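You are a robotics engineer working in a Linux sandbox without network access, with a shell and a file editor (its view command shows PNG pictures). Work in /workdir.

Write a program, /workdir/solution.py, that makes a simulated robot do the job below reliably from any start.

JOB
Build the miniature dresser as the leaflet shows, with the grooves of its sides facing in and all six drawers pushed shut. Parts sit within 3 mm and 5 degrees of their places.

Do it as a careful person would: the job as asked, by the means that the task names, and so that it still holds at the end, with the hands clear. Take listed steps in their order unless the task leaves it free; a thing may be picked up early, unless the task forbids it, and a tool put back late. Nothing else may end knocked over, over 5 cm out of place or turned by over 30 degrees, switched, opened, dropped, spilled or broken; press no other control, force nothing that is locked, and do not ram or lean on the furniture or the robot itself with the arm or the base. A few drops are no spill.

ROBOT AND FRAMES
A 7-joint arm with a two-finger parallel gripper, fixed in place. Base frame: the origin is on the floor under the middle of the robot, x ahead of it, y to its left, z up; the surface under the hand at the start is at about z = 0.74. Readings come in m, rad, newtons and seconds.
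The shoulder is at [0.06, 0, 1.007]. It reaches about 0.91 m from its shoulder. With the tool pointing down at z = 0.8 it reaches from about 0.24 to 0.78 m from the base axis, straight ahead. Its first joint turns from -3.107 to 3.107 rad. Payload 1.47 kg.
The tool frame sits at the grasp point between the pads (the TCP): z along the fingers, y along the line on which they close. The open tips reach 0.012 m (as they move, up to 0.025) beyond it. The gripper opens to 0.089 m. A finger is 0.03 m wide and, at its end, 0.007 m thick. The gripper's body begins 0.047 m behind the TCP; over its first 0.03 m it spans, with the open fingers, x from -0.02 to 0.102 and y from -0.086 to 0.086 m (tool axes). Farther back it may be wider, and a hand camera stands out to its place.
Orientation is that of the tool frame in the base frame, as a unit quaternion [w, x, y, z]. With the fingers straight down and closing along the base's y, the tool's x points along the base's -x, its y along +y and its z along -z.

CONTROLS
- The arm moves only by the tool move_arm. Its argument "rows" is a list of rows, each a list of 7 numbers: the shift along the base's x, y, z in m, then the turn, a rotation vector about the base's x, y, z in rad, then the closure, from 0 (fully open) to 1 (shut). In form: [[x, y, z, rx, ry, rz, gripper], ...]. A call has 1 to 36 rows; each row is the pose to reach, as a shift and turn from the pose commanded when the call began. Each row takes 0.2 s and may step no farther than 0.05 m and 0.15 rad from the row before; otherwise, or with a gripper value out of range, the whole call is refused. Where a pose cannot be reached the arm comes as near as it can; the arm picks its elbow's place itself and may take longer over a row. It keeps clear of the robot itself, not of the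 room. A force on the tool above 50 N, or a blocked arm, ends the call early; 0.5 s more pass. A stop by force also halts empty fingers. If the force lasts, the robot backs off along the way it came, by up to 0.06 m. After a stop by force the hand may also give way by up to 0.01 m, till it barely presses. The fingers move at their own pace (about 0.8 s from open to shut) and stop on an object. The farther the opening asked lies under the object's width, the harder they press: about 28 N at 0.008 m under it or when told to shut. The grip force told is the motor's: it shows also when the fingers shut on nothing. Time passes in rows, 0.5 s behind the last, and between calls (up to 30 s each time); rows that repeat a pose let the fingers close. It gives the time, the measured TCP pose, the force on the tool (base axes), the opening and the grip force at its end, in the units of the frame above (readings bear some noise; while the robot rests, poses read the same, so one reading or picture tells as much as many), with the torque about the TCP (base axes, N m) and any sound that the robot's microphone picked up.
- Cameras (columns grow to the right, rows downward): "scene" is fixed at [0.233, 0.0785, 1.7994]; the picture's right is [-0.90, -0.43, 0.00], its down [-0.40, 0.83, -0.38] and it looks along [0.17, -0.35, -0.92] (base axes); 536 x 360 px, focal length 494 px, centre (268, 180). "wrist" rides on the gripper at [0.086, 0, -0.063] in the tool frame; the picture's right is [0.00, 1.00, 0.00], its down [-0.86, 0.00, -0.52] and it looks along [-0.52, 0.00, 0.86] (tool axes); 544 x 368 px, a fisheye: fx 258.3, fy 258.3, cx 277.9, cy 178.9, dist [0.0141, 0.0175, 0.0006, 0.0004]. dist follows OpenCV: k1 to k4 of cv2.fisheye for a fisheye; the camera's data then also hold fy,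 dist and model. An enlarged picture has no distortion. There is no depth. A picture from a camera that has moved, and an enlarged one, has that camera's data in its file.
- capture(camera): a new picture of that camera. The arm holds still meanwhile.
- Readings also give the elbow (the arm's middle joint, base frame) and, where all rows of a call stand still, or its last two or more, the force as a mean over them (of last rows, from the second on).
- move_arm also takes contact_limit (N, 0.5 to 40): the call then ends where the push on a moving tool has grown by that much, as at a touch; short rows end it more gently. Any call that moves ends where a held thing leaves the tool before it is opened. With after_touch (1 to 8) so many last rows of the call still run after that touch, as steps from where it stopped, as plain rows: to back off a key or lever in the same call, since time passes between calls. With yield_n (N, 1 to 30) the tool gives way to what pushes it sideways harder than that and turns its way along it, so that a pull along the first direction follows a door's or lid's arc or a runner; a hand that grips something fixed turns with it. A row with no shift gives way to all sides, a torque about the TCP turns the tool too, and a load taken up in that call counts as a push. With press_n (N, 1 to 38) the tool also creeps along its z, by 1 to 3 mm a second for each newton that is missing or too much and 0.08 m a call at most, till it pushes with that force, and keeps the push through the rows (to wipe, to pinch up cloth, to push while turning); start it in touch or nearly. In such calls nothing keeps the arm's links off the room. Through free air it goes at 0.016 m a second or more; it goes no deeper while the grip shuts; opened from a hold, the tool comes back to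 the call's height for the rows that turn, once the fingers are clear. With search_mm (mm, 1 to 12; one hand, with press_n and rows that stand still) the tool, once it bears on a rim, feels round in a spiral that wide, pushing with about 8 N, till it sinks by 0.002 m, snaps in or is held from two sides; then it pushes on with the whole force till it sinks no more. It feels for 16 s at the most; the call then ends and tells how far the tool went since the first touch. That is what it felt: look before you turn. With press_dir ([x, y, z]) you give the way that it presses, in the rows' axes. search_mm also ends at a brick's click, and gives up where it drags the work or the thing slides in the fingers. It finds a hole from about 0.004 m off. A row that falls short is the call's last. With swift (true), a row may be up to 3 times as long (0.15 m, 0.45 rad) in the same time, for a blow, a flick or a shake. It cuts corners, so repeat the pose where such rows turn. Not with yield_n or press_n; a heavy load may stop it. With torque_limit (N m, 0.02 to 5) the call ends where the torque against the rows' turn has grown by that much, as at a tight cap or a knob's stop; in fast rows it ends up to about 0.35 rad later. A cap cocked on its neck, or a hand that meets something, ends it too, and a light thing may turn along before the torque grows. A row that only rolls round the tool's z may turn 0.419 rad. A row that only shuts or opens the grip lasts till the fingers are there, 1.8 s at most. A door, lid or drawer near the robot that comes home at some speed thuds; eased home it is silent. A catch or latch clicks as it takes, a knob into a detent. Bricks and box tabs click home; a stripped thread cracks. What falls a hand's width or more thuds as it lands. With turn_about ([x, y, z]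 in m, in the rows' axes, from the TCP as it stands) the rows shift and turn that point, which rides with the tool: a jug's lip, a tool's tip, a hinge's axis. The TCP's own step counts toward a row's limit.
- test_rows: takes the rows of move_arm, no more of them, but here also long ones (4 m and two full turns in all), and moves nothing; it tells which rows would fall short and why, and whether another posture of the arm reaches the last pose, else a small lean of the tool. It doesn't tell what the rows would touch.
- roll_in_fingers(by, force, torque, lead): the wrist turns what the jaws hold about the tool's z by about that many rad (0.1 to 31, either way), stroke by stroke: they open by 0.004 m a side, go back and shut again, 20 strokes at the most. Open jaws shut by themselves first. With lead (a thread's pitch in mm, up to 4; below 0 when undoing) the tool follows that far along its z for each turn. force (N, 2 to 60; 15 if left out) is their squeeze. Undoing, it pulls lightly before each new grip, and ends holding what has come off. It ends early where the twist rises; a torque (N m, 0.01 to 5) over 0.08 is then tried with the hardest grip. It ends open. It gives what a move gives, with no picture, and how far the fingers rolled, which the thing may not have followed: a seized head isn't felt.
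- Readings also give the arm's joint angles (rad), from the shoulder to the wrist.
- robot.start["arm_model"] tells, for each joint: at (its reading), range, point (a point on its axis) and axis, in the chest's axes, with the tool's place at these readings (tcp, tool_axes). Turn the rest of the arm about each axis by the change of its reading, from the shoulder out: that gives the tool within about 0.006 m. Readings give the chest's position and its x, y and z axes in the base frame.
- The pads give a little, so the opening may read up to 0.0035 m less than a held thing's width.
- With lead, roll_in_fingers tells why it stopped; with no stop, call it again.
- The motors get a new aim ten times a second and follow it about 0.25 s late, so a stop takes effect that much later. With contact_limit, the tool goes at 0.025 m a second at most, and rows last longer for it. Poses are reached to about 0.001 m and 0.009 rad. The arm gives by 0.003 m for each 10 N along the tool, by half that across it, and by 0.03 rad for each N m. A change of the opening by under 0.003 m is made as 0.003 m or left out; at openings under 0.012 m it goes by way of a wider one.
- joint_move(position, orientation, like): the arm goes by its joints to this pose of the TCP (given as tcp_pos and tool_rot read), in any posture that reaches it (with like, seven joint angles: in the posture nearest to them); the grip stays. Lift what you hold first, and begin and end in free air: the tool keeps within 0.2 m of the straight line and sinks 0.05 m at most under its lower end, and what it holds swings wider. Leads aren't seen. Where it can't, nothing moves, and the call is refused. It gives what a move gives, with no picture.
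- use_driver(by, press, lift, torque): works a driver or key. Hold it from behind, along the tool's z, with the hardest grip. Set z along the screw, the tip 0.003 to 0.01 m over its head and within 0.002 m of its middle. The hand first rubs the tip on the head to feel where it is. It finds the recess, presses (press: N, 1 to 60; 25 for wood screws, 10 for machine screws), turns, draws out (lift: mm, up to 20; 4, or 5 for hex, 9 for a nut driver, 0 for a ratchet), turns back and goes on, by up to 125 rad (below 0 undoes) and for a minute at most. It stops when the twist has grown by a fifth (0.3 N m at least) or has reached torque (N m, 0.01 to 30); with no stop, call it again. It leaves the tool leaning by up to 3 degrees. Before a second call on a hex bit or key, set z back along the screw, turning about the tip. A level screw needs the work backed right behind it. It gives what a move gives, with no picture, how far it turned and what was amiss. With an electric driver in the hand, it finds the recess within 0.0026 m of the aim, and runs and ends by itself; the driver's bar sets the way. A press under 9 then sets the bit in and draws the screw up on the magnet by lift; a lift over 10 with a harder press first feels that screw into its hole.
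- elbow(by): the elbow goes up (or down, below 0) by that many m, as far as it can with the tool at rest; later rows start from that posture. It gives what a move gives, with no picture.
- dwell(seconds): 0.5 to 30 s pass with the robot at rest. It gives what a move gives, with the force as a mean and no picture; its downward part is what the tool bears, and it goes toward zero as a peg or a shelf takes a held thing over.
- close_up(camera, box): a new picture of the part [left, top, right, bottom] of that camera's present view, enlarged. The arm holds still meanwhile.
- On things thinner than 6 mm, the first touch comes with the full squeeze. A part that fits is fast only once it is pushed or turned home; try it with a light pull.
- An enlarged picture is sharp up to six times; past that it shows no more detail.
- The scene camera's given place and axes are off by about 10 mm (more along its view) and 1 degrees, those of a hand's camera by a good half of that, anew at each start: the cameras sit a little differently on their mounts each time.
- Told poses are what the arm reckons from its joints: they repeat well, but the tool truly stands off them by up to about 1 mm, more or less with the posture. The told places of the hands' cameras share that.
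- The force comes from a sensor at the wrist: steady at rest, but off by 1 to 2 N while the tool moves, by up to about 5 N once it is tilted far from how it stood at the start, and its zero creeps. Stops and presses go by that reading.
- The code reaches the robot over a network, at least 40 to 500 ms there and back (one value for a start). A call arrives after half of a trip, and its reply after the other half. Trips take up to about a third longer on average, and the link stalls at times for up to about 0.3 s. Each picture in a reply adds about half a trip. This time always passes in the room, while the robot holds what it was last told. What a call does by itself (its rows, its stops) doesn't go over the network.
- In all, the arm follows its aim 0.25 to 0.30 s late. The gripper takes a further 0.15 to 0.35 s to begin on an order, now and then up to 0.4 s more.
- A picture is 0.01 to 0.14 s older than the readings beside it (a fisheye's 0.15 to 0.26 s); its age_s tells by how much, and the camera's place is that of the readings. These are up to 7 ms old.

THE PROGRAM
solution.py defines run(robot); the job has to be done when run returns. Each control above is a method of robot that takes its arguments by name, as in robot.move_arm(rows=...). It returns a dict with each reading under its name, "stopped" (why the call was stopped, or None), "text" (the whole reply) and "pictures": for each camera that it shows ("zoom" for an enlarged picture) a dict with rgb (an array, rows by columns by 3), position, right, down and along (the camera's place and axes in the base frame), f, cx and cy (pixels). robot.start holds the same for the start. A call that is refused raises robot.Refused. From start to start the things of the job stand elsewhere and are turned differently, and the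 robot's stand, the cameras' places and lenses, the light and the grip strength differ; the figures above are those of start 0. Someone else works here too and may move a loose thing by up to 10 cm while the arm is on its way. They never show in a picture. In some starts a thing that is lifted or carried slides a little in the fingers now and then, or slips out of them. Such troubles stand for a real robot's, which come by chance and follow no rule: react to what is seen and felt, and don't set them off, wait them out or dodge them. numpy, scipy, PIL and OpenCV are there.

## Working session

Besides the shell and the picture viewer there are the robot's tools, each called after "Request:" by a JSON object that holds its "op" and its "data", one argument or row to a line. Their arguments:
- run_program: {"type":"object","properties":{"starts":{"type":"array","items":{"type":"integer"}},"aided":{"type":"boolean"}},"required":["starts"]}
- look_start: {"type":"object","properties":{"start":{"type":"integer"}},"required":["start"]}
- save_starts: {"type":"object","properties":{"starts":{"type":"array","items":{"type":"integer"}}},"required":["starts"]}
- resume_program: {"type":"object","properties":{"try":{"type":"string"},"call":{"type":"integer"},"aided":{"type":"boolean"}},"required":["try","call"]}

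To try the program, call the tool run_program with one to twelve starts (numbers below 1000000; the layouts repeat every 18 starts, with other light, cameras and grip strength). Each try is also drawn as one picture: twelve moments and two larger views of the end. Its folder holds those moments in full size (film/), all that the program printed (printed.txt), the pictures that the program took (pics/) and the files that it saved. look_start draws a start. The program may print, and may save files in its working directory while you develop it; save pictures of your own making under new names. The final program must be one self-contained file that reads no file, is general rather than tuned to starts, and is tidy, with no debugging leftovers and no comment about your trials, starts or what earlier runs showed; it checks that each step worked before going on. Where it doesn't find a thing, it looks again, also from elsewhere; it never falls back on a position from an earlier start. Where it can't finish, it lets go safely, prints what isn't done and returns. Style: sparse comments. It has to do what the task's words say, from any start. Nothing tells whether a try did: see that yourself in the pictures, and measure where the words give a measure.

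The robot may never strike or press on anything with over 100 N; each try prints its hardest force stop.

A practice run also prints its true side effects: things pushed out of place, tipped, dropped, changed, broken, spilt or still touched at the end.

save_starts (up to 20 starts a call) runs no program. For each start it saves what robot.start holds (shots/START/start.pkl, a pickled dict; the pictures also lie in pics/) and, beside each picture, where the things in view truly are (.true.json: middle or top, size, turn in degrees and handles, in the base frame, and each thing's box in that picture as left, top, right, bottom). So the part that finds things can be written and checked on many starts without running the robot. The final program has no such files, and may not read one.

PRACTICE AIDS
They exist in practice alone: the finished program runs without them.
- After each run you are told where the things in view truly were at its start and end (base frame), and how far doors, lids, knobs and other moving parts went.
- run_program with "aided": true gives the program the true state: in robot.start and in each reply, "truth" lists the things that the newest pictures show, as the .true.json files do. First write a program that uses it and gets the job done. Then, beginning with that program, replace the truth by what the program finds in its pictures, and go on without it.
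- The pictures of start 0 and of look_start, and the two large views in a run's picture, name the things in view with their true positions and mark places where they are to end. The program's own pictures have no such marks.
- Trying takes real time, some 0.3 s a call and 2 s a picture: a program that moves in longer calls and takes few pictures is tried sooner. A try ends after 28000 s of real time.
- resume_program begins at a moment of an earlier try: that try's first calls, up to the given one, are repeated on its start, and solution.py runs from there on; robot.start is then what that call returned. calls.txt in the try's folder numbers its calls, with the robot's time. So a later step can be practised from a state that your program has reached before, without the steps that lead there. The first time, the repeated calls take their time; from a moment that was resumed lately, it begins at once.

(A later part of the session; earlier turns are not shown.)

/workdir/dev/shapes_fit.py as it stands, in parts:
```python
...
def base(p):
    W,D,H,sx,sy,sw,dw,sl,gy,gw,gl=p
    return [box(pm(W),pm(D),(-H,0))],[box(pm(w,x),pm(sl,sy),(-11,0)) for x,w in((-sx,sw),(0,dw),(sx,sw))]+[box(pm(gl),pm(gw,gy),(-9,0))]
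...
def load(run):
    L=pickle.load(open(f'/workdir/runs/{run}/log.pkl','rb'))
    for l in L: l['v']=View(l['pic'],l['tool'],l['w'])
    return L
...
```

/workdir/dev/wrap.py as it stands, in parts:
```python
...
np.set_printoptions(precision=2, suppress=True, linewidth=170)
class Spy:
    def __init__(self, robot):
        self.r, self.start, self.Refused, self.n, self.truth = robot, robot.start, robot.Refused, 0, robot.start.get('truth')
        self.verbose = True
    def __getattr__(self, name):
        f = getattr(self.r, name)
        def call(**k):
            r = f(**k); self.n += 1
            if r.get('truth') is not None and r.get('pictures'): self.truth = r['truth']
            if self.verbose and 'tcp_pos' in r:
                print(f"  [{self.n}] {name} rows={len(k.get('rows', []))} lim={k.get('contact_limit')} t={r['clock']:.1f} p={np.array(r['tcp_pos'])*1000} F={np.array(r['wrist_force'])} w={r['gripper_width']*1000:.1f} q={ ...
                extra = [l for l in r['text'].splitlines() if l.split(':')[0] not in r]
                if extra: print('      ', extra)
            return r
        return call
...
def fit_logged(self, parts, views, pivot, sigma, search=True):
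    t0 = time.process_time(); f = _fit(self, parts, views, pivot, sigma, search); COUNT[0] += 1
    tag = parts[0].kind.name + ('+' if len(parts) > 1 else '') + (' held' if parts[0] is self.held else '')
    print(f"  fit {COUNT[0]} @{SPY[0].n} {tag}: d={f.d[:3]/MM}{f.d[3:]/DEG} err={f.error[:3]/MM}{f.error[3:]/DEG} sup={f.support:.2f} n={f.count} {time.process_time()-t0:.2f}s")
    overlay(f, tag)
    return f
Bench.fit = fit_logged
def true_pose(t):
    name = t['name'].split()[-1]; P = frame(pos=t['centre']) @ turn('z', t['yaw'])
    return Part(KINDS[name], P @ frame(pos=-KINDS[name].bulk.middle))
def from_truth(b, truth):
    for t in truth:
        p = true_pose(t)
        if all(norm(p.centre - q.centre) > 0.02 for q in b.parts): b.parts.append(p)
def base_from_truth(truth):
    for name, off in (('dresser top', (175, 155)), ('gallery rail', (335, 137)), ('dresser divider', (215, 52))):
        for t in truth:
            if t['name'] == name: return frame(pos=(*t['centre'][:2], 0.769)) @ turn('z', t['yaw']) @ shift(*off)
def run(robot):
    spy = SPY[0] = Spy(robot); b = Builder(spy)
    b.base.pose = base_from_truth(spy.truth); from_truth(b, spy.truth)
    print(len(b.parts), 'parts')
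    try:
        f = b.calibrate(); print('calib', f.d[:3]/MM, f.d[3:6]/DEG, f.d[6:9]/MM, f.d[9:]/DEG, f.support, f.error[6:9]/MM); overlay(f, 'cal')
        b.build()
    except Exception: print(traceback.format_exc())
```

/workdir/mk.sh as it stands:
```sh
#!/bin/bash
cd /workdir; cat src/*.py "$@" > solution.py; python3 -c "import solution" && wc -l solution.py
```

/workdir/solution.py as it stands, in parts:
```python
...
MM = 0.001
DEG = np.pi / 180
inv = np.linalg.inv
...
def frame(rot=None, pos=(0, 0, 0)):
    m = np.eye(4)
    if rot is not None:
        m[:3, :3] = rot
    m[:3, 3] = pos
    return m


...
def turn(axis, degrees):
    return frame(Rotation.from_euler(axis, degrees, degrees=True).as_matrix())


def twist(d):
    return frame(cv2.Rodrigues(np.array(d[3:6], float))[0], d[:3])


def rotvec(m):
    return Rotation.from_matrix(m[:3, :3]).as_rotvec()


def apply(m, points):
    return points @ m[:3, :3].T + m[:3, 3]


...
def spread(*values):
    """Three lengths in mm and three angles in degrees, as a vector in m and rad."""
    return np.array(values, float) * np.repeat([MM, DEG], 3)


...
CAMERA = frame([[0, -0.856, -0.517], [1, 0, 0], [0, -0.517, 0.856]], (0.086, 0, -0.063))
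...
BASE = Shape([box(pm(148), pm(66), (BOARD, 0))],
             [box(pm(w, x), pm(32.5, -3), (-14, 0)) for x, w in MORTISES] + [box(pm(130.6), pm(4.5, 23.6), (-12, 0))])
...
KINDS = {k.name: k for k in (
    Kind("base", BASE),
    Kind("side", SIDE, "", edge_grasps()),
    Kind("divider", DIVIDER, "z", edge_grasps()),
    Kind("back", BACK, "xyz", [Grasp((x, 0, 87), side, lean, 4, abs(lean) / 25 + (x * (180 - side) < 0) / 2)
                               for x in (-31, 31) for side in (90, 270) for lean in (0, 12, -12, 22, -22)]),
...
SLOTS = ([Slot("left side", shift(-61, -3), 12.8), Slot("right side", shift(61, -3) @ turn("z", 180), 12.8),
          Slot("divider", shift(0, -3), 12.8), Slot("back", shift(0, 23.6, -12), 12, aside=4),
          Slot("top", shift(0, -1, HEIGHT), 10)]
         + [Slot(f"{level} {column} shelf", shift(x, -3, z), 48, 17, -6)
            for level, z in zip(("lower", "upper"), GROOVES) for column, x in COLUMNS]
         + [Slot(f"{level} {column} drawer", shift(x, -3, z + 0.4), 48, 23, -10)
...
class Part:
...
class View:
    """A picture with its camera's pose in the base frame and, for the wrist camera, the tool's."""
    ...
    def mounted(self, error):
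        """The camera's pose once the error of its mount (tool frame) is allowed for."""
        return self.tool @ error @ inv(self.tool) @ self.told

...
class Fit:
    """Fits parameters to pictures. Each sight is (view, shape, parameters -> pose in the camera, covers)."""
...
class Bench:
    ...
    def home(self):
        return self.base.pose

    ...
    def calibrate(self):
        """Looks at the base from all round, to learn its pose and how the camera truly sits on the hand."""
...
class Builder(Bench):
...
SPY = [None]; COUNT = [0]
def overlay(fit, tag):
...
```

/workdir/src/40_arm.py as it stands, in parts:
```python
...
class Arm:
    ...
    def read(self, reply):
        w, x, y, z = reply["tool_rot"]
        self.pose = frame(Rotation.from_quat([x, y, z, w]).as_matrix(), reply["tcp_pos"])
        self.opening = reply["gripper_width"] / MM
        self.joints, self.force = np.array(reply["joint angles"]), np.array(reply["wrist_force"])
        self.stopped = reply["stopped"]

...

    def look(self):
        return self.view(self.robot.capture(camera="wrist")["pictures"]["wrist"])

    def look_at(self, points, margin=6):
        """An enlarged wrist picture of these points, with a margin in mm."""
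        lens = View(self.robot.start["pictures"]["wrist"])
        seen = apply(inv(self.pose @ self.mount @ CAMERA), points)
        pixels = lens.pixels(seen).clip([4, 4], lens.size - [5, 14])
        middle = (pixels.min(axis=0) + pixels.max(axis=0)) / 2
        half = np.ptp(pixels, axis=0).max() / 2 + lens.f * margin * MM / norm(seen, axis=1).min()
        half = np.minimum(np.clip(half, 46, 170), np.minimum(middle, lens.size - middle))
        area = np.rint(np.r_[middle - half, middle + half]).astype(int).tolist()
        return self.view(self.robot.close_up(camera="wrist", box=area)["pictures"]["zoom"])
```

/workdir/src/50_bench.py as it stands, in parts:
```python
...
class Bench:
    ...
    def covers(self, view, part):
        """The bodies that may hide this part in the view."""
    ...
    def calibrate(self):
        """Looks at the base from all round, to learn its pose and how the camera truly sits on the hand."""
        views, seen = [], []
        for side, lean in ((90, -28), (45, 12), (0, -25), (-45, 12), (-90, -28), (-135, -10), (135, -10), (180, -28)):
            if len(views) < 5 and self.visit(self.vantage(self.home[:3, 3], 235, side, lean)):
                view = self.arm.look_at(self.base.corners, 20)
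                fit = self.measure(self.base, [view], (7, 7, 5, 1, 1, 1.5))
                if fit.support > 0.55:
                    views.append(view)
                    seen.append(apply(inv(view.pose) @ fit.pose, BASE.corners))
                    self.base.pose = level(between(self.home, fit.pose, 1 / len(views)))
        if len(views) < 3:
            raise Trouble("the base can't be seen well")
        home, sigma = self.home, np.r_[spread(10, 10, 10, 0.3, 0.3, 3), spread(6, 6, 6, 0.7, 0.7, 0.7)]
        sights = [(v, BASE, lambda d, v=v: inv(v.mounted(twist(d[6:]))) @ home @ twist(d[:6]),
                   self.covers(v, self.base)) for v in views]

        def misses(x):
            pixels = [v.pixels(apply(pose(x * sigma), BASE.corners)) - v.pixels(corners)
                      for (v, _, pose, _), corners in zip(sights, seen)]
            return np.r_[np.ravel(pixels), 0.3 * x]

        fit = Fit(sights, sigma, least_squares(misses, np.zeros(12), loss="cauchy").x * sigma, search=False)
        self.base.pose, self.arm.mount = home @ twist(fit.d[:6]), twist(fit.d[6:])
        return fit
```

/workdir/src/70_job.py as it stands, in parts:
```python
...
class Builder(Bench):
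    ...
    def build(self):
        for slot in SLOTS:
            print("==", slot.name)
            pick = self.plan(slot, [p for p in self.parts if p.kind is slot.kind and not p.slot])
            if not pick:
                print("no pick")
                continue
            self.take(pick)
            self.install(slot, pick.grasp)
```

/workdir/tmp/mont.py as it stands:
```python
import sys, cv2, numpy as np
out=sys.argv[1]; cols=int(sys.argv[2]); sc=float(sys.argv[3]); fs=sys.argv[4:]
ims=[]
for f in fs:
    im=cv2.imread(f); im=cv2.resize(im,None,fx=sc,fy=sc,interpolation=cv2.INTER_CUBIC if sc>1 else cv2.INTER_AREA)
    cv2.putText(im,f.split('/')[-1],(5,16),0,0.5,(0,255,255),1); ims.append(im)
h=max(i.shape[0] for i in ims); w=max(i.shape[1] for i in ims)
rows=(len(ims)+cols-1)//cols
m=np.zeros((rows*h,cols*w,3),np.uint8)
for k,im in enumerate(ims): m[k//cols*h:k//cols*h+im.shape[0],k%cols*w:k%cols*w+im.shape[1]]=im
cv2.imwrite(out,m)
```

```bash
cd /workdir; cut -c1-170 runs/008_start3/printed.txt | head -90; python3 tmp/mont.py tmp/m.png 6 0.55 runs/008_start3/fit_0{06,07,08,09,10,11,12,13,14,15,19,20,21,22,23,25,26,27}_0.jpg
```

```text
16 parts
  [1] joint_move rows=0 lim=None t=6.1 p=[235.1 565.8 907.4] F=[ 0.9 -1.  -0.1] w=88.8 q=[ 1.47  0.73 -0.07  1.19 -0.35  1.53  2.27] 
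  fit 1 @2 base: d=[1.74 0.76 1.63][-0.17 -0.53 -0.54] err=[0.08 0.08 0.24][0.58 0.33 0.07] sup=0.91 n=436 0.17s
  [3] joint_move rows=0 lim=None t=8.4 p=[260.8 477.8 898.3] F=[-0.3  0.1  0.1] w=88.8 q=[ 1.22  0.12 -0.07  2.17  0.15  0.67  2.62] 
  fit 2 @4 base: d=[-0.71 -1.82 -1.8 ][-0.64  0.15  0.  ] err=[0.16 0.2  0.3 ][0.27 0.19 0.13] sup=0.94 n=405 0.14s
  [5] joint_move rows=0 lim=None t=15.6 p=[279.1 559.8 910.2] F=[ 1.3  0.6 -0.6] w=88.8 q=[ 1.09  1.06  0.14  0.56  0.05  1.92 -2.73] 
  fit 3 @6 base: d=[-2.98 -1.29  0.52][-0.05  0.14 -0.05] err=[0.08 0.09 0.25][0.55 0.35 0.09] sup=0.91 n=414 0.13s
  [7] joint_move rows=0 lim=None t=18.2 p=[195.8 541.3 897.7] F=[-0.2 -0.9  0. ] w=88.8 q=[ 1.45  0.34 -0.06  1.83 -0.23  0.95 -1.61] 
  fit 4 @8 base: d=[-3.52 -0.35 -2.62][-0.13  0.49  0.21] err=[0.15 0.2  0.3 ][0.27 0.19 0.13] sup=0.94 n=404 0.14s
  [9] joint_move rows=0 lim=None t=20.4 p=[282.5 517.9 908.4] F=[ 0.2  0.5 -0.1] w=88.8 q=[ 0.99  0.3   0.03  1.9   0.61  0.91 -1.71] 
  fit 5 @10 base: d=[-2.31  2.11  1.13][ 0.06  0.55 -0.09] err=[0.08 0.08 0.26][0.59 0.36 0.07] sup=0.85 n=425 0.15s
calib [ 0.1   1.31 -0.64] [-0.17 -0.35 -0.56] [-3.68  1.53  0.19] [0.57 0.28 0.88] 0.6647384970208493 [0.35 0.33 0.22]
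== left side
  [11] joint_move rows=0 lim=None t=26.8 p=[116.9 612.2 902.8] F=[-0.1 -0.2  0. ] w=88.8 q=[ 1.48  0.55 -0.01  1.48  0.    1.11  2.26] 
  [12] move_arm rows=1 lim=None t=28.3 p=[117.1 612.2 902.9] F=[-0.2 -0.3  0. ] w=66.0 q=[ 1.48  0.55 -0.01  1.48  0.    1.11  2.26] 
  fit 6 @13 side: d=[-1.28 -1.99  0.46][ 0.11 -0.48 -1.28] err=[0.09 0.04 0.18][0.07 0.07 0.11] sup=0.76 n=522 0.20s
  [14] move_arm rows=11 lim=6.0 t=31.7 p=[114.3 611.8 842.7] F=[ 0.  -0.2  0.2] w=66.0 q=[ 1.49  0.61 -0.01  1.55 -0.    0.99  2.29] 
  [15] move_arm rows=1 lim=None t=33.2 p=[114.3 611.6 843. ] F=[0.1 0.  0.1] w=48.0 q=[ 1.49  0.61 -0.01  1.55 -0.    0.99  2.29] 
  [16] move_arm rows=5 lim=None t=34.9 p=[114.2 611.7 868.5] F=[ 0.   0.  -0.2] w=48.0 q=[ 1.49  0.58 -0.01  1.52 -0.    1.04  2.29] 
  fit 7 @17 side held: d=[-0.64  1.43 -0.31][0.98 0.09 0.1 ] err=[0.18 0.05 0.15][0.09 0.17 0.21] sup=0.74 n=398 0.13s
  [18] move_arm rows=1 lim=None t=36.3 p=[114.3 611.5 889.4] F=[-0.1 -0.3 -0.2] w=48.0 q=[ 1.49  0.56 -0.01  1.5  -0.    1.09  2.29] 
  [19] joint_move rows=0 lim=None t=38.2 p=[214.3 586.9 889.2] F=[ 0.  -0.3 -0.4] w=48.0 q=[1.3  0.55 0.02 1.52 0.   1.1  2.11] 
  [20] move_arm rows=1 lim=None t=39.8 p=[216.1 586.5 870.8] F=[-0.4  0.  -0.3] w=48.0 q=[1.29 0.56 0.02 1.54 0.   1.05 2.11] 
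  fit 8 @21 side held: d=[ 0.71 -0.3   0.54][-0.02  0.02  0.1 ] err=[0.21 0.06 0.17][0.1  0.2  0.26] sup=0.75 n=360 0.10s
  fit 9 @21 base: d=[ 0.12 -1.59  0.06][-0.01 -0.   -0.05] err=[0.29 0.12 0.39][0.1  0.1  0.18] sup=0.90 n=106 0.04s
  [22] move_arm rows=2 lim=None t=41.2 p=[214.7 585.7 866.3] F=[-0.1 -0.1 -0.4] w=48.0 q=[1.3  0.56 0.02 1.55 0.   1.04 2.11] 
  fit 10 @23 side held: d=[-0.7   0.61 -0.12][-0.02  0.01 -0.06] err=[0.21 0.06 0.18][0.1  0.2  0.25] sup=0.77 n=357 0.11s
  fit 11 @23 base: d=[-0.72 -2.45  0.28][-0.01  0.   -0.05] err=[0.29 0.12 0.38][0.1  0.1  0.18] sup=0.88 n=108 0.04s
  [24] move_arm rows=1 lim=None t=42.4 p=[214.6 585.8 865.2] F=[ 0.  -0.3 -0.2] w=48.0 q=[1.3  0.57 0.02 1.55 0.   1.04 2.11] 
  [25] move_arm rows=4 lim=8.0 t=43.9 p=[214.7 585.8 861.7] F=[-0.4 -0.3  0.1] w=48.0 q=[1.3  0.57 0.02 1.56 0.   1.03 2.11] 
  [26] move_arm rows=3 lim=8.0 t=45.2 p=[214.5 585.5 858. ] F=[-0.3 -0.3 -0.3] w=48.0 q=[1.3  0.57 0.02 1.56 0.   1.02 2.11] 
  [27] move_arm rows=6 lim=8.0 t=47.0 p=[214.7 585.7 851.9] F=[ 0.2 -0.6  0. ] w=48.0 q=[1.3  0.58 0.02 1.57 0.   1.01 2.11] 
  [28] move_arm rows=4 lim=8.0 t=48.5 p=[214.7 586.  850. ] F=[-0.6 -0.9  2.5] w=48.0 q=[ 1.3   0.59  0.02  1.57 -0.    1.    2.11] 
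   ended [-0.49  0.81 -0.07] [-0.6 -0.9  2.5] None
  [29] move_arm rows=1 lim=None t=49.8 p=[214.7 585.7 849. ] F=[-0.1 -0.4  0. ] w=56.4 q=[ 1.3   0.59  0.02  1.57 -0.    1.    2.11] 
  [30] move_arm rows=8 lim=None t=52.0 p=[215.4 586.3 909.1] F=[-0.2 -0.7 -0.4] w=56.4 q=[ 1.29  0.53  0.02  1.49 -0.    1.15  2.11] 
  fit 12 @31 side: d=[-0.73 -2.08  1.02][ 0.28 -0.13 -0.14] err=[0.09 0.05 0.17][0.07 0.07 0.11] sup=0.79 n=458 0.16s
== right side
  [32] move_arm rows=1 lim=None t=53.6 p=[215.2 586.5 929.2] F=[0.3 0.2 0.2] w=56.4 q=[ 1.29  0.51  0.02  1.45 -0.    1.19  2.11] 
  [33] joint_move rows=0 lim=None t=57.7 p=[ 35.7 693.4 929.1] F=[-0.6 -0.2 -0.1] w=56.4 q=[ 1.51  0.72  0.07  1.17  0.12  1.1  -0.83] 
  [34] move_arm rows=1 lim=None t=58.8 p=[ 35.8 693.3 900.3] F=[ 0.1 -0.3 -0.3] w=56.4 q=[ 1.51  0.74  0.08  1.23  0.11  1.04 -0.84] 
  [35] move_arm rows=1 lim=None t=60.0 p=[ 35.8 693.6 901.7] F=[-0.2  0.   0.1] w=66.4 q=[ 1.51  0.73  0.08  1.22  0.11  1.04 -0.84] 
  fit 13 @36 side: d=[0.48 0.16 0.31][-0.56  0.55 -1.33] err=[0.07 0.06 0.24][0.08 0.07 0.1 ] sup=0.73 n=454 0.20s
  [37] move_arm rows=11 lim=6.0 t=63.5 p=[ 27.8 701.8 842.7] F=[-0.2  0.   0.2] w=66.4 q=[ 1.51  0.83  0.09  1.24  0.12  0.93 -0.82] 
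  [38] move_arm rows=1 lim=None t=65.5 p=[ 27.7 701.9 842.9] F=[0.2 0.2 0.3] w=48.0 q=[ 1.51  0.83  0.09  1.24  0.12  0.93 -0.82] 
  [39] move_arm rows=6 lim=None t=68.2 p=[ 27.9 701.9 867.1] F=[-0.2  0.2 -0.4] w=48.0 q=[ 1.51  0.8   0.1   1.22  0.11  0.98 -0.81] 
  fit 14 @40 side held: d=[-1.36  1.24  0.36][0.29 0.25 0.57] err=[0.19 0.05 0.17][0.08 0.13 0.15] sup=0.67 n=431 0.16s
  [41] move_arm rows=5 lim=None t=70.5 p=[ 27.3 701.2 998.2] F=[-0.1  0.2 -0.2] w=48.0 q=[ 1.51  0.77  0.12  0.9   0.08  1.32 -0.76] 
  [42] joint_move rows=0 lim=None t=73.1 p=[298.3 496.4 998.9] F=[-0.2  0.1  0. ] w=48.0 q=[ 1.06  0.21 -0.01  1.72  0.21  1.17 -1.38] 
  [43] move_arm rows=5 lim=None t=75.6 p=[299.6 496.2 872. ] F=[-0.4 -0.6  0.3] w=48.0 q=[ 1.03  0.33  0.02  1.92  0.25  0.85 -1.45] 
  fit 15 @44 side held: d=[ 0.29  0.14 -0.08][-0.06  0.08 -0.09] err=[0.25 0.06 0.2 ][0.1  0.15 0.2 ] sup=0.64 n=345 0.16s
  fit 16 @44 base+: d=[-1.18 -1.84  0.04][-0.   -0.   -0.09] err=[0.26 0.12 0.4 ][0.1  0.1  0.18] sup=0.85 n=98 0.05s
  [45] move_arm rows=2 lim=None t=77.0 p=[301.7 496.2 866.2] F=[ 0.1 -0.3  0.1] w=48.0 q=[ 1.03  0.35  0.03  1.92  0.25  0.84 -1.45] 
  fit 17 @46 side held: d=[ 0.44 -0.07 -0.05][-0.02 -0.13  0.  ] err=[0.24 0.06 0.2 ][0.1  0.15 0.2 ] sup=0.65 n=346 0.16s
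  fit 18 @46 base+: d=[-0.44 -2.06  0.01][-0.   -0.   -0.09] err=[0.24 0.11 0.38][0.1  0.1  0.17] sup=0.88 n=104 0.05s
  [47] move_arm rows=1 lim=None t=78.3 p=[301.7 496.8 865.6] F=[-0.2  0.1  0.3] w=48.0 q=[ 1.03  0.35  0.03  1.92  0.25  0.83 -1.45] 
  [48] move_arm rows=5 lim=8.0 t=80.0 p=[301.8 496.5 861.3] F=[-0.3 -0.1  0.1] w=48.0 q=[ 1.03  0.35  0.03  1.92  0.25  0.82 -1.46] 
  [49] move_arm rows=4 lim=8.0 t=81.4 p=[301.8 496.6 858.3] F=[-0.3 -0.5 -0.1] w=48.0 q=[ 1.03  0.36  0.03  1.92  0.25  0.82 -1.46] 
  [50] move_arm rows=6 lim=8.0 t=83.3 p=[302.  496.6 852.3] F=[-0.2  0.1  0. ] w=48.0 q=[ 1.03  0.37  0.03  1.93  0.26  0.8  -1.46] 
  [51] move_arm rows=4 lim=8.0 t=84.8 p=[302.1 496.5 850.3] F=[-0.3 -0.5  1.8] w=48.0 q=[ 1.03  0.37  0.03  1.93  0.26  0.8  -1.46] 
   ended [-0.24 -0.17 -0.61] [-0.3 -0.5  1.8] None
  [52] move_arm rows=1 lim=None t=86.0 p=[301.1 496.8 848.9] F=[-0.1 -0.1 -0.2] w=56.0 q=[ 1.03  0.37  0.03  1.93  0.26  0.8  -1.46] 
  [53] move_arm rows=8 lim=None t=88.3 p=[310.2 487.5 908. ] F=[-0.4 -0.5  0.4] w=56.0 q=[ 1.    0.28  0.03  1.88  0.23  0.94 -1.45] 
  fit 19 @54 side: d=[ 1.38  2.15 -0.5 ][-0.41  1.07 -0.17] err=[0.07 0.06 0.23][0.08 0.07 0.11] sup=0.67 n=435 0.12s
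== divider
  [55] move_arm rows=1 lim=None t=89.9 p=[310.2 487.6 928.7] F=[-0.3 -0.4  0.2] w=56.0 q=[ 1.    0.26  0.03  1.85  0.23  0.99 -1.44] 
  [56] joint_move rows=0 lim=None t=91.8 p=[ 70.4 658.  929.2] F=[-0.1 -0.5  0.5] w=56.0 q=[ 1.52  0.72  0.07  1.13 -0.05  1.3  -0.78] 
  [57] move_arm rows=1 lim=None t=92.8 p=[ 71.1 657.9 902.3] F=[-0.1 -0.2 -0.2] w=56.0 q=[ 1.51  0.73  0.07  1.19 -0.05  1.23 -0.78] 
  [58] move_arm rows=1 lim=None t=94.0 p=[ 71.1 658.1 902.5] F=[-0.1 -0.2  0. ] w=66.0 q=[ 1.51  0.73  0.07  1.19 -0.05  1.23 -0.78] 
  fit 20 @59 divider: d=[0.28 0.42 0.27][-0.29  0.58 -1.35] err=[0.09 0.05 0.17][0.07 0.07 0.11] sup=0.77 n=531 0.17s
  [60] move_arm rows=11 lim=6.0 t=97.5 p=[ 71.7 658.  842.2] F=[-0.2 -0.6  0.4] w=66.0 q=[ 1.52  0.78  0.04  1.28 -0.02  1.09 -0.78] 
  [61] move_arm rows=1 lim=None t=98.7 p=[ 72.  658.  842.6] F=[-0.4 -0.2  0.1] w=48.0 q=[ 1.52  0.78  0.04  1.28 -0.02  1.09 -0.78] 
  [62] move_arm rows=6 lim=None t=100.6 p=[ 71.9 657.9 867.7] F=[-0.4 -0.2 -0.3] w=48.0 q=[ 1.52  0.75  0.04  1.25 -0.02  1.14 -0.78] 
  fit 21 @63 divider held: d=[-0.98  1.27  0.23][0.55 0.19 0.29] err=[0.18 0.05 0.15][0.09 0.17 0.23] sup=0.72 n=383 0.11s
  [64] move_arm rows=5 lim=None t=102.7 p=[ 71.9 657.4 997.7] F=[ 0.3 -0.1 -0.6] w=48.0 q=[ 1.51  0.73  0.07  0.91 -0.03  1.5  -0.77] 
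  [65] joint_move rows=0 lim=None t=106.7 p=[259.  541.9 999. ] F=[-0.1 -0.5  0. ] w=48.0 q=[ 1.24  0.36 -0.02  1.48  0.01  1.31  2.01] 
  [66] move_arm rows=5 lim=None t=108.4 p=[259.  542.1 871. ] F=[-0.1  0.   0.1] w=48.0 q=[ 1.23  0.46 -0.01  1.71  0.01  0.99  2.  ] 
  fit 22 @67 divider held: d=[-0.74  0.24  0.05][-0.09 -0.12 -0.08] err=[0.21 0.06 0.17][0.11 0.2  0.27] sup=0.72 n=362 0.09s
  fit 23 @67 base+: d=[-0.37 -1.09 -0.41][ 0.18 -0.16 -0.43] err=[0.17 0.09 0.14][0.06 0.07 0.06] sup=0.71 n=290 0.11s
  [68] move_arm rows=2 lim=None t=109.8 p=[258.2 541.  865.1] F=[-0.2 -0.2  0.1] w=48.0 q=[ 1.23  0.46 -0.01  1.72  0.01  0.97  2.01] 
  fit 24 @69 divider held: d=[-0.33 -0.12 -0.73][ 0.03 -0.07 -0.02] err=[0.21 0.06 0.17][0.11 0.2  0.26] sup=0.73 n=365 0.10s
  fit 25 @69 base+: d=[-0.83 -0.54  0.17][ 0.01 -0.13 -0.01] err=[0.2  0.1  0.15][0.07 0.08 0.08] sup=0.62 n=327 0.13s
  [70] move_arm rows=1 lim=None t=111.1 p=[258.3 541.5 864.6] F=[ 0.2 -0.3 -0.3] w=48.0 q=[ 1.23  0.47 -0.01  1.71  0.    0.98  2.01] 
  [71] move_arm rows=5 lim=8.0 t=112.8 p=[258.3 541.9 859.9] F=[-0.1  0.3 -0.3] w=48.0 q=[ 1.23  0.47 -0.01  1.72  0.    0.96  2.01] 
  [72] move_arm rows=3 lim=8.0 t=114.0 p=[258.3 541.8 857.4] F=[ 0.1 -0.2  0.2] w=48.0 q=[ 1.23  0.48 -0.01  1.72  0.    0.96  2.01] 
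  [73] move_arm rows=6 lim=8.0 t=115.9 p=[258.4 541.8 851.2] F=[ 0.  -0.4 -0.4] w=48.0 q=[ 1.23  0.49 -0.01  1.72  0.    0.95  2.01] 
  [74] move_arm rows=4 lim=8.0 t=117.4 p=[258.4 542.4 849.9] F=[-0.9 -1.7  3.2] w=48.0 q=[ 1.23  0.49 -0.01  1.72  0.    0.94  2.01] 
   ended [-0.29  0.44  0.33] [-0.9 -1.7  3.2] None
  [75] move_arm rows=1 lim=None t=119.1 p=[258.4 542.3 849.9] F=[-0.2 -0.2 -0.1] w=56.4 q=[ 1.23  0.49 -0.01  1.72  0.    0.94  2.01] 
  [76] move_arm rows=8 lim=None t=121.3 p=[258.5 542.1 907.7] F=[-0.2 -0.6 -0.7] w=56.4 q=[ 1.23  0.42 -0.01  1.66  0.    1.08  2.01] 
```

View /workdir/tmp/m.png

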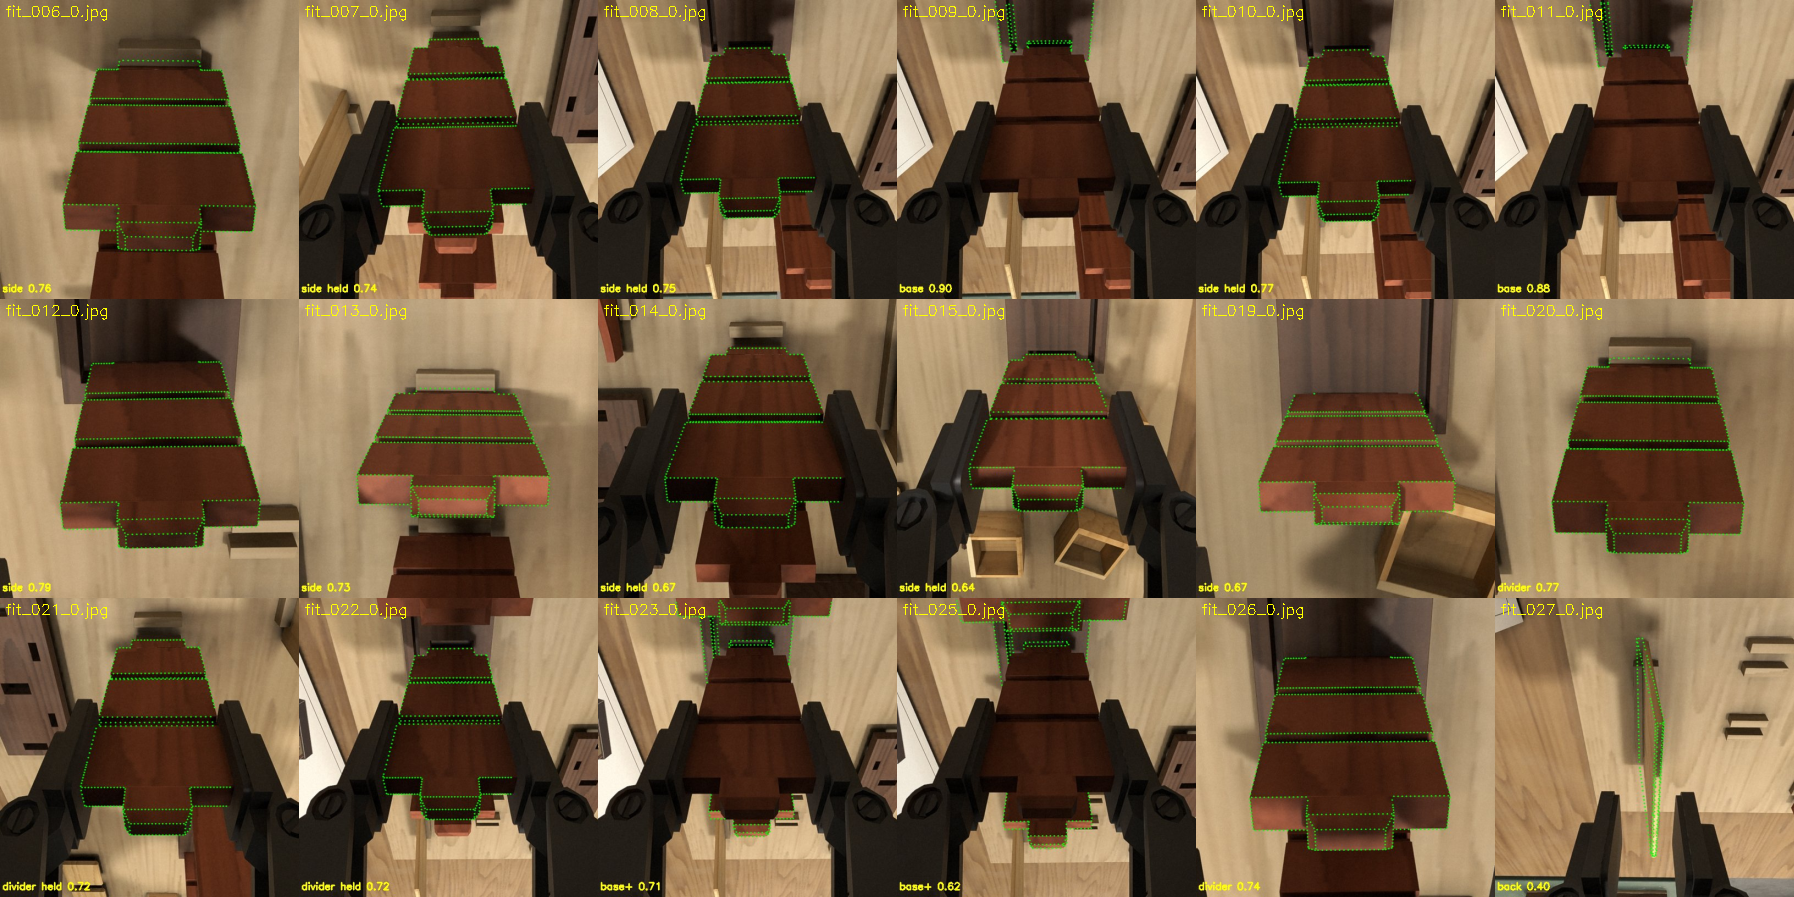

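```bash
cd /workdir; cat runs/008_start3/pics/*zoom.json | head -60; ls runs/008_start3/pics | head; python3 - <<'E'
from solution import *
import pickle
L=pickle.load(open('runs/006_start14/log.pkl','rb'))
for l in L[:24]:
    v=View(l['pic'],l['tool']); d=inv(l['tool'])@v.told@inv(CAMERA); print(d[:3,3]/MM, rotvec(d)/DEG, (inv(l['tool'])@v.told)[:3,3]/MM, v.told[:3,3])
E
```

```text
{"position": [0.2681, 0.5334, 1.0036], "right": [-0.7089, -0.7053, 0.003], "down": [-0.704, 0.7079, 0.0564], "along": [-0.0419, 0.0379, -0.9984], "f": 637.4, "cx": 276.0, "cy": 279.1, "age_s": 0.216}{"position": [0.2591, 0.3806, 0.9421], "right": [-0.9999, 0.0148, 0.0028], "down": [0.0127, 0.7277, 0.6857], "along": [0.0081, 0.6857, -0.7278], "f": 566.6, "cx": 290.0, "cy": 326.2, "age_s": 0.212}{"position": [0.2418, 0.5238, 1.0035], "right": [-0.7007, 0.7135, 0.0007], "down": [0.7094, 0.6965, 0.1082], "along": [0.0767, 0.0763, -0.9941], "f": 630.6, "cx": 276.1, "cy": 276.1, "age_s": 0.22}{"position": [0.0979, 0.5431, 0.9417], "right": [0.0106, 1.0, 0.0002], "down": [0.7314, -0.0079, 0.6819], "along": [0.6819, -0.0071, -0.7315], "f": 566.6, "cx": 253.0, "cy": 324.8, "age_s": 0.207}{"position": [0.2495, 0.5511, 1.0048], "right": [0.7125, 0.7017, -0.0013], "down": [0.7009, -0.7115, 0.0511], "along": [0.0349, -0.0373, -0.9987], "f": 638.1, "cx": 272.9, "cy": 276.0, "age_s": 0.223}{"position": [0.1777, 0.5515, 0.9658], "right": [-0.7081, -0.7062, -0.0003], "down": [-0.6042, 0.6055, 0.518], "along": [-0.3656, 0.367, -0.8554], "f": 1015.6, "cx": 280.0, "cy": 303.5, "age_s": 0.201}{"position": [0.1732, 0.5503, 0.9325], "right": [-0.7227, -0.6911, -0.0005], "down": [-0.5942, 0.6211, 0.5111], "along": [-0.3529, 0.3698, -0.8595], "f": 521.3, "cx": 287.2, "cy": 108.3, "age_s": 0.203}{"position": [0.2774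, 0.5259, 0.9337], "right": [-0.718, -0.6958, 0.0196], "down": [-0.5888, 0.622, 0.5161], "along": [-0.3713, 0.3591, -0.8563], "f": 452.8, "cx": 274.1, "cy": 119.6, "age_s": 0.192}{"position": [0.2751, 0.5252, 0.9294], "right": [-0.7178, -0.696, 0.0203], "down": [-0.5888, 0.6223, 0.5158], "along": [-0.3716, 0.3583, -0.8565], "f": 457.1, "cx": 275.6, "cy": 123.4, "age_s": 0.192}{"position": [0.2755, 0.5259, 0.9729], "right": [-0.7182, -0.6956, 0.019], "down": [-0.589, 0.6222, 0.5158], "along": [-0.3706, 0.3592, -0.8565], "f": 1043.1, "cx": 284.5, "cy": 299.8, "age_s": 0.213}{"position": [-0.0143, 0.7441, 0.9818], "right": [0.7101, 0.7041, -0.0025], "down": [0.6669, -0.6714, 0.3234], "along": [0.226, -0.2313, -0.9463], "f": 1010.1, "cx": 284.1, "cy": 281.9, "age_s": 0.198}{"position": [-0.0202, 0.7535, 0.9476], "right": [0.7245, 0.6892, -0.0112], "down": [0.6565, -0.685, 0.316], "along": [0.2101, -0.2363, -0.9487], "f": 598.2, "cx": 287.0, "cy": 77.2, "age_s": 0.223}{"position": [0.2493, 0.5476, 0.9511], "right": [0.7161, 0.698, 0.0015], "down": [0.6579, -0.6756, 0.333], "along": [0.2335, -0.2375, -0.943], "f": 520.8, "cx": 275.8, "cy": 90.6, "age_s": 0.201}{"position": [0.2511, 0.5478, 0.9453], "right": [0.716, 0.6981, 0.0013], "down": [0.6578, -0.6754, 0.3333], "along": [0.2335, -0.2378, -0.9428], "f": 518.2, "cx": 274.3, "cy": 92.6, "age_s": 0.194}{"position": [0.26, 0.5392, 0.9873], "right": [0.7165, 0.6976, 0.0002], "down": [0.6578, -0.6757, 0.3327], "along": [0.2323, -0.2382, -0.943], "f": 1025.9, "cx": 286.6, "cy": 282.3, "age_s": 0.209}{"position": [0.0096, 0.7197, 0.9652], "right": [0.7084, 0.7058, 0.0005], "down": [0.6031, -0.6056, 0.5191], "along": [0.3667, -0.3674, -0.8548], "f": 1006.5, "cx": 281.9, "cy": 303.2, "age_s": 0.214}{"position": [0.0125, 0.7203, 0.9314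], "right": [0.7225, 0.6914, -0.0077], "down": [0.5982, -0.6195, 0.5084], "along": [0.3467, -0.3719, -0.8611], "f": 508.5, "cx": 287.1, "cy": 110.7, "age_s": 0.21}{"position": [0.3198, 0.4813, 0.9338], "right": [-0.7142, -0.6999, 0.0126], "down": [-0.5945, 0.616, 0.5167], "along": [-0.3694, 0.3615, -0.8561], "f": 445.0, "cx": 275.5, "cy": 122.3, "age_s": 0.208}{"position": [0.3183, 0.48, 0.9286], "right": [-0.7203, -0.6935, 0.0121], "down": [-0.5892, 0.6211, 0.5168], "along": [-0.3659, 0.3651, -0.856], "f": 448.6, "cx": 272.9, "cy": 117.9, "age_s": 0.211}{"position": [0.3187, 0.4821, 0.9721], "right": [-0.7143, -0.6997, 0.0106], "down": [-0.5982, 0.6183, 0.5098], "along": [-0.3632, 0.3578, -0.8602], "f": 1035.4, "cx": 275.8, "cy": 284.7, "age_s": 0.209}{"position": [0.1959, 0.6567, 0.9528], "right": [-0.7071, -0.7071, 0.0021], "down": [-0.5151, 0.5171, 0.6836], "along": [-0.4844, 0.4823, -0.7298], "f": 501.7, "cx": 276.8, "cy": 284.7, "age_s": 0.201}000_scene.json
000_scene.png
000_wrist.json
000_wrist.png
003_zoom.json
003_zoom.png
005_zoom.json
005_zoom.png
008_zoom.json
008_zoom.png
[ 0.54 -0.49  0.08] [-0.06  0.   -0.05] [ 86.54  -0.63 -62.92] [0.42 0.46 0.97]
[ 0.54 -0.2  -0.04] [-0.09  0.08  0.07] [ 86.45  -0.2  -63.16] [0.5  0.37 0.93]
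[0.58 0.52 0.13] [-0.08 -0.13 -0.08] [ 86.72   0.31 -62.67] [0.42 0.49 0.97]
[-0.06  0.46 -0.42] [0.14 0.03 0.03] [ 85.91   0.66 -63.46] [0.39 0.49 0.97]
[-0.2  -0.35 -0.03] [ 0.16  0.06 -0.04] [ 85.73  -0.23 -63.12] [0.29 0.36 0.92]
[ 0.27 -0.55 -0.07] [ 0.03  0.01 -0.06] [ 86.26  -0.6  -63.1 ] [0.4  0.4  0.95]
[ 0.68  0.1  -0.09] [-0.03 -0.01 -0.03] [ 86.69   0.02 -63.07] [0.48 0.47 0.97]
[ 0.07  0.61 -0.36] [-0.01 -0.1  -0.07] [ 86.17   0.5  -63.21] [0.4  0.55 0.97]
[ 0.54 -0.3   0.08] [ 0.06 -0.   -0.1 ] [ 86.54  -0.38 -62.92] [0.42 0.45 1.07]
[ 0.4  -0.16  0.22] [ 0.01  0.09 -0.1 ] [ 86.3   -0.31 -62.91] [0.18 0.47 0.97]
[ 0.48  0.64 -0.06] [-0.03  0.03 -0.04] [ 86.44   0.54 -63.11] [0.18 0.5  0.97]
[-0.22  0.09 -0.44] [-0.   -0.03 -0.05] [ 85.81   0.02 -63.39] [0.15 0.5  0.97]
[ 0.14 -0.37  0.02] [-0.04  0.02 -0.08] [ 86.13  -0.53 -63.  ] [0.06 0.38 0.89]
[ 0.04 -0.46  0.23] [ 0.01 -0.01 -0.07] [ 86.05  -0.55 -62.76] [-0.05  0.49  0.87]
[ 0.04 -0.47  0.23] [ 0.01 -0.01 -0.06] [ 86.05  -0.55 -62.76] [-0.05  0.49  0.87]
[-0.56  0.4  -0.15] [ 0.04 -0.1   0.07] [ 85.55   0.55 -63.  ] [0.07 0.61 0.96]
[ 0.33 -0.36 -0.24] [-0.14  0.02  0.06] [ 86.31  -0.43 -63.27] [0.4 0.4 0.9]
[ 0.33 -0.36 -0.24] [-0.14  0.02  0.06] [ 86.31  -0.43 -63.27] [0.4 0.4 0.9]
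[ 0.33 -0.36 -0.24] [-0.14  0.02  0.06] [ 86.31  -0.43 -63.27] [0.4 0.4 0.9]
[ 0.33 -0.36 -0.24] [-0.14  0.02  0.06] [ 86.31  -0.43 -63.27] [0.4 0.4 0.9]
[ 0.25 -0.46  0.02] [ 0.13  0.05 -0.02] [ 86.19  -0.36 -63.05] [0.12 0.4  0.9 ]
[ 0.25 -0.47  0.02] [ 0.13  0.05 -0.02] [ 86.19  -0.36 -63.05] [0.12 0.4  0.9 ]
[ 0.24 -0.46  0.01] [ 0.13  0.04 -0.02] [ 86.19  -0.36 -63.05] [0.12 0.4  0.9 ]
[ 0.25 -0.47  0.02] [ 0.13  0.05 -0.02] [ 86.19  -0.36 -63.05] [0.12 0.4  0.9 ]
```

```bash
cd /workdir; cat > tmp/cal2.py <<'E'
import sys,glob,json,pickle
sys.path.insert(0,'/workdir')
from solution import *
def pic(f):
    d=json.load(open(f[:-4]+'.json')); d['rgb']=cv2.imread(f)[...,::-1].copy(); return d
views=[]
for f in sorted(glob.glob('runs/008_start3/pics/*zoom.png'))[:5]:
    v=View(pic(f)); v.tool=v.told@inv(CAMERA); v.opening=88.8; views.append(v)
class R: pass
r=R(); r.start=pickle.load(open('shots/3/start.pkl','rb')); b=Builder(r)
b.base.pose=frame(pos=(0.26,0.542,0.769))@turn('z',-45)
it=iter(views); b.visit=lambda g:True; b.arm.look_at=lambda *a:next(it); SPY[0]=R(); SPY[0].n=0
import solution,os; os.chdir('tmp/g')
old=solution.least_squares
def ls(f,x,**k):
    r=old(f,x); print(r.x, r.fun[:80]); r2=old(f,x,**k); print(r2.x, r2.fun[:80]); return r
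solution.least_squares=ls
f=b.calibrate(); print('calib', f.d[:3]/MM, f.d[3:6]/DEG, f.d[6:9]/MM, f.d[9:]/DEG, f.support, f.error[6:9]/MM, b.home[:3,3]*1000, rotvec(b.home)/DEG)
print([np.sqrt((f.miss**2*f.vote).sum()/f.vote.sum())])
overlay(f,'cal')
E
rm -f tmp/g/*; python3 tmp/cal2.py; python3 tmp/mont.py tmp/m.png 3 1 tmp/g/fit_005_*.jpg
```

```text
  fit 1 @0 base: d=[1.38 0.2  1.63][-0.17 -0.53 -0.54] err=[0.08 0.08 0.24][0.58 0.33 0.07] sup=0.91 n=436 0.24s
  fit 2 @0 base: d=[-0.71 -1.82 -1.8 ][-0.64  0.15  0.  ] err=[0.16 0.2  0.3 ][0.27 0.19 0.13] sup=0.94 n=404 0.22s
  fit 3 @0 base: d=[-2.98 -1.29  0.52][-0.05  0.14 -0.05] err=[0.08 0.09 0.25][0.55 0.35 0.09] sup=0.91 n=414 0.22s
  fit 4 @0 base: d=[-3.52 -0.35 -2.62][-0.13  0.49  0.21] err=[0.15 0.2  0.3 ][0.27 0.19 0.13] sup=0.94 n=404 0.21s
  fit 5 @0 base: d=[-2.31  2.11  1.13][ 0.06  0.55 -0.09] err=[0.08 0.08 0.26][0.59 0.36 0.07] sup=0.85 n=425 0.22s
[ 0.01  0.13 -0.12 -0.58 -0.01  0.02 -0.41  0.16  0.12  0.72 -0.31  0.14] [ 0.04  0.9   0.16  1.05  0.73  1.24  0.06  0.27 -0.41  0.71 -0.32  0.85  0.35  1.1  -0.39 -0.02  0.68 -1.76 -0.53 -1.12  0.42 -0.66  0.99 -1.29  0.69 -1.85 -0.6  -1.27
  0.44 -0.79  1.01 -1.37 -0.56 -0.27 -0.68 -0.07 -0.35 -0.52 -0.78 -0.14 -0.92  0.03 -1.04  0.25 -0.64 -0.29 -1.18  0.16  0.4   0.9   0.07  1.51  0.39  1.62  1.    1.2
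  0.37  0.98 -0.03  1.62  0.34  1.75  1.06  1.33  0.36 -0.48  0.03 -0.72  0.25 -0.45  0.01 -0.65  0.16 -0.81 -0.22 -1.07  0.04 -0.76 -0.25 -1.01]
[ 0.01  0.13 -0.12 -0.19 -0.61 -0.12 -0.42  0.14  0.12  0.52 -0.27  0.76] [ 0.12  0.61  0.27  0.92  0.74  1.13  0.31  0.06 -0.29  0.51 -0.16  0.86  0.4   1.12 -0.07 -0.12  0.14 -2.65 -0.72 -0.97 -0.11 -0.05  0.66 -1.73  0.44 -2.85 -0.33 -1.07
  0.26 -0.06  0.97 -1.85 -0.81 -0.23 -0.71  0.06 -0.43 -0.29 -0.85 -0.21 -1.09 -0.06 -0.96  0.27 -0.64 -0.17 -1.14 -0.04  0.15  0.52 -0.3   2.14  0.11  2.24  0.48  0.68
  0.41  0.26 -0.26  2.2   0.21  2.32  0.78  0.54  0.65 -0.    0.24 -0.47  0.58 -0.05  0.09 -0.36  0.3  -0.46 -0.18 -0.98  0.23 -0.49 -0.36 -0.88]
calib [ 0.09  1.3  -0.68] [-0.14 -0.35 -0.52] [-3.59  1.57  0.26] [0.59 0.24 0.84] 0.6626119019914434 [0.35 0.33 0.22] [259.55 543.31 768.8 ] [ -0.27  -0.27 -46.04]
[np.float64(0.5134223540026945)]
```

```bash
cd /workdir; python3 - <<'E'
p='src/40_arm.py'; s=open(p).read()
s=s.replace('''    def look(self):
        return''','''    def settle(self):
        self.read(self.robot.dwell(seconds=0.5))

    def look(self):
        self.settle()
        return''')
s=s.replace('''with a margin in mm."""
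''','''with a margin in mm."""
        self.settle()
''')
open(p,'w').write(s)
p='src/50_bench.py'; s=open(p).read()
i=s.index("        home, sigma = self.home, np.r_"); j=s.index("        self.base.pose, self.arm.mount")
s=s[:i]+'''        home = self.home
        sigma = np.concatenate([spread(10, 10, 10, 0.1, 0.1, 3), spread(6, 6, 6, 0.7, 0.7, 0.7)]
                               + [spread(0.25, 0.25, 0.25, 0.04, 0.04, 0.04)] * len(views))
        sights = [(view, BASE, lambda d, v=view, k=12 + 6 * i:
                   inv(v.mounted(twist(d[6:12] + d[k:k + 6]))) @ home @ twist(d[:6]), self.covers(view, self.base))
                  for i, view in enumerate(views)]

        def misses(x):
            pixels = [v.pixels(apply(pose(x * sigma), BASE.corners)) - v.pixels(corners)
                      for (v, _, pose, _), corners in zip(sights, seen)]
            return np.r_[np.ravel(pixels), x]

        fit = Fit(sights, sigma, least_squares(misses, 0 * sigma).x * sigma, search=False)
'''+s[j:].replace("twist(fit.d[6:])","twist(fit.d[6:12])")
open(p,'w').write(s)
p='dev/wrap.py'; s=open(p).read()
s=s.replace("    return Part(KINDS[name], P @","    if name == 'back': P = P @ turn('x', 3)\n    return Part(KINDS[name], P @")
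s=s.replace("f.d[9:]/DEG, f.support, f.error[6:9]/MM)","f.d[9:12]/DEG, f.support, f.error[6:9]/MM, f.error[9:12]/DEG, f.d[12:].reshape(-1,6)*1000, b.home[:3,3]*1000, rotvec(b.home)/DEG)")
s=s.replace("            if self.verbose and 'tcp_pos' in r:","            if r.get('pictures'):\n                self.pics += 1\n                for p in r['pictures'].values(): p['index'] = self.pics\n            if self.verbose and 'tcp_pos' in r and name != 'dwell':")
s=s.replace("self.verbose = True","self.verbose, self.pics = True, 0")
s=s.replace("    overlay(f, tag)\n    return f","""    overlay(f, tag)
    FITS[COUNT[0]] = dict(world=world(self), parts=[([self.base] + self.parts).index(p) if p in [self.base] + self.parts else (p.kind.name, p.pose) for p in parts],
                          views=[(v.index, v.tool, v.opening, v.pose) for v in views], pivot=pivot, sigma=sigma, search=search, d=f.d)
    return f
FITS = {}
def world(b):
    return dict(home=b.home, mount=b.arm.mount, hold=b.hold, held=b.parts.index(b.held) if b.held else None,
                parts=[(p.kind.name, p.pose, SLOTS.index(p.slot) if p.slot else None) for p in b.parts], closure=b.arm.closure, aim=b.arm.aim)
def restore(b, w):
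    b.base.pose, b.arm.mount, b.hold, b.parts = w['home'], w['mount'], w['hold'], []
    for name, pose, slot in w['parts']:
        b.parts.append(Part(KINDS[name], pose)); b.parts[-1].slot = None if slot is None else SLOTS[slot]
    b.held = None if w['held'] is None else b.parts[w['held']]
    b.arm.closure, b.arm.aim = w['closure'], w['aim']
_vi = View.__init__
def view_init(self, picture, *a, **k):
    _vi(self, picture, *a, **k); self.index = picture.get('index', 0)
View.__init__ = view_init
_plan = Builder.plan; MARKS = {}
def plan_logged(self, slot, parts):
    if SPY[0]: MARKS[SPY[0].n] = world(self); print('  mark', SPY[0].n)
    return _plan(self, slot, parts)
Builder.plan = plan_logged""")
s=s.replace("    except Exception: print(traceback.format_exc())","    except Exception: print(traceback.format_exc())\n    pickle.dump(dict(fits=FITS, marks=MARKS), open('log.pkl', 'wb'))")
s=s.replace("""    b.base.pose = base_from_truth(spy.truth); from_truth(b, spy.truth)
    print(len(b.parts), 'parts')
    try:
        f = b.calibrate();""","""    try:
      if RESUME: restore(b, pickle.loads(RESUME))
      else:
        b.base.pose = base_from_truth(spy.truth); from_truth(b, spy.truth)
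        f = b.calibrate();""").replace("        b.build()","      b.build()")
s=s.replace("class Spy:","RESUME = None\nclass Spy:")
open(p,'w').write(s)
p='src/70_job.py'; s=open(p).read()
s=s.replace('''        for slot in SLOTS:
            print("==", slot.name)''','''        for slot in SLOTS:
            if any(p.slot is slot for p in self.parts):
                continue
            print("==", slot.name)''')
open(p,'w').write(s)
E
cat > dev/resume.py <<'E'
import sys,pickle
run,call=sys.argv[1],int(sys.argv[2])
w=pickle.load(open(f'/workdir/runs/{run}/log.pkl','rb'))['marks'][call]
open('/workdir/solution.py','a').write(f'\nRESUME = {pickle.dumps(w)!r}\n')
E
./mk.sh dev/wrap.py; sed -i 's/return r$/return r/; s/f.d\[9:\]/f.d[9:12]/' tmp/cal2.py; python3 tmp/cal2.py | tail -2;  cat runs/008_start3/calls.txt | head -12
```

```text
1028 solution.py
calib [ 0.15  1.3  -1.14] [-0.05  0.06  0.34] [-2.27  0.26  0.76] [ 0.33 -0.29 -0.29] 0.8920019405453183 [0.32 0.35 0.42] [259.59 543.27 768.34] [ -0.02   0.08 -45.18]
[np.float64(0.2981605289272251)]
1 6.1 s joint_move
2 6.2 s close_up
3 8.4 s joint_move
4 8.5 s close_up
5 15.6 s joint_move
6 15.7 s close_up
7 18.2 s joint_move
8 18.4 s close_up
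9 20.4 s joint_move
10 20.5 s close_up
11 26.8 s joint_move
12 28.3 s move_arm
```

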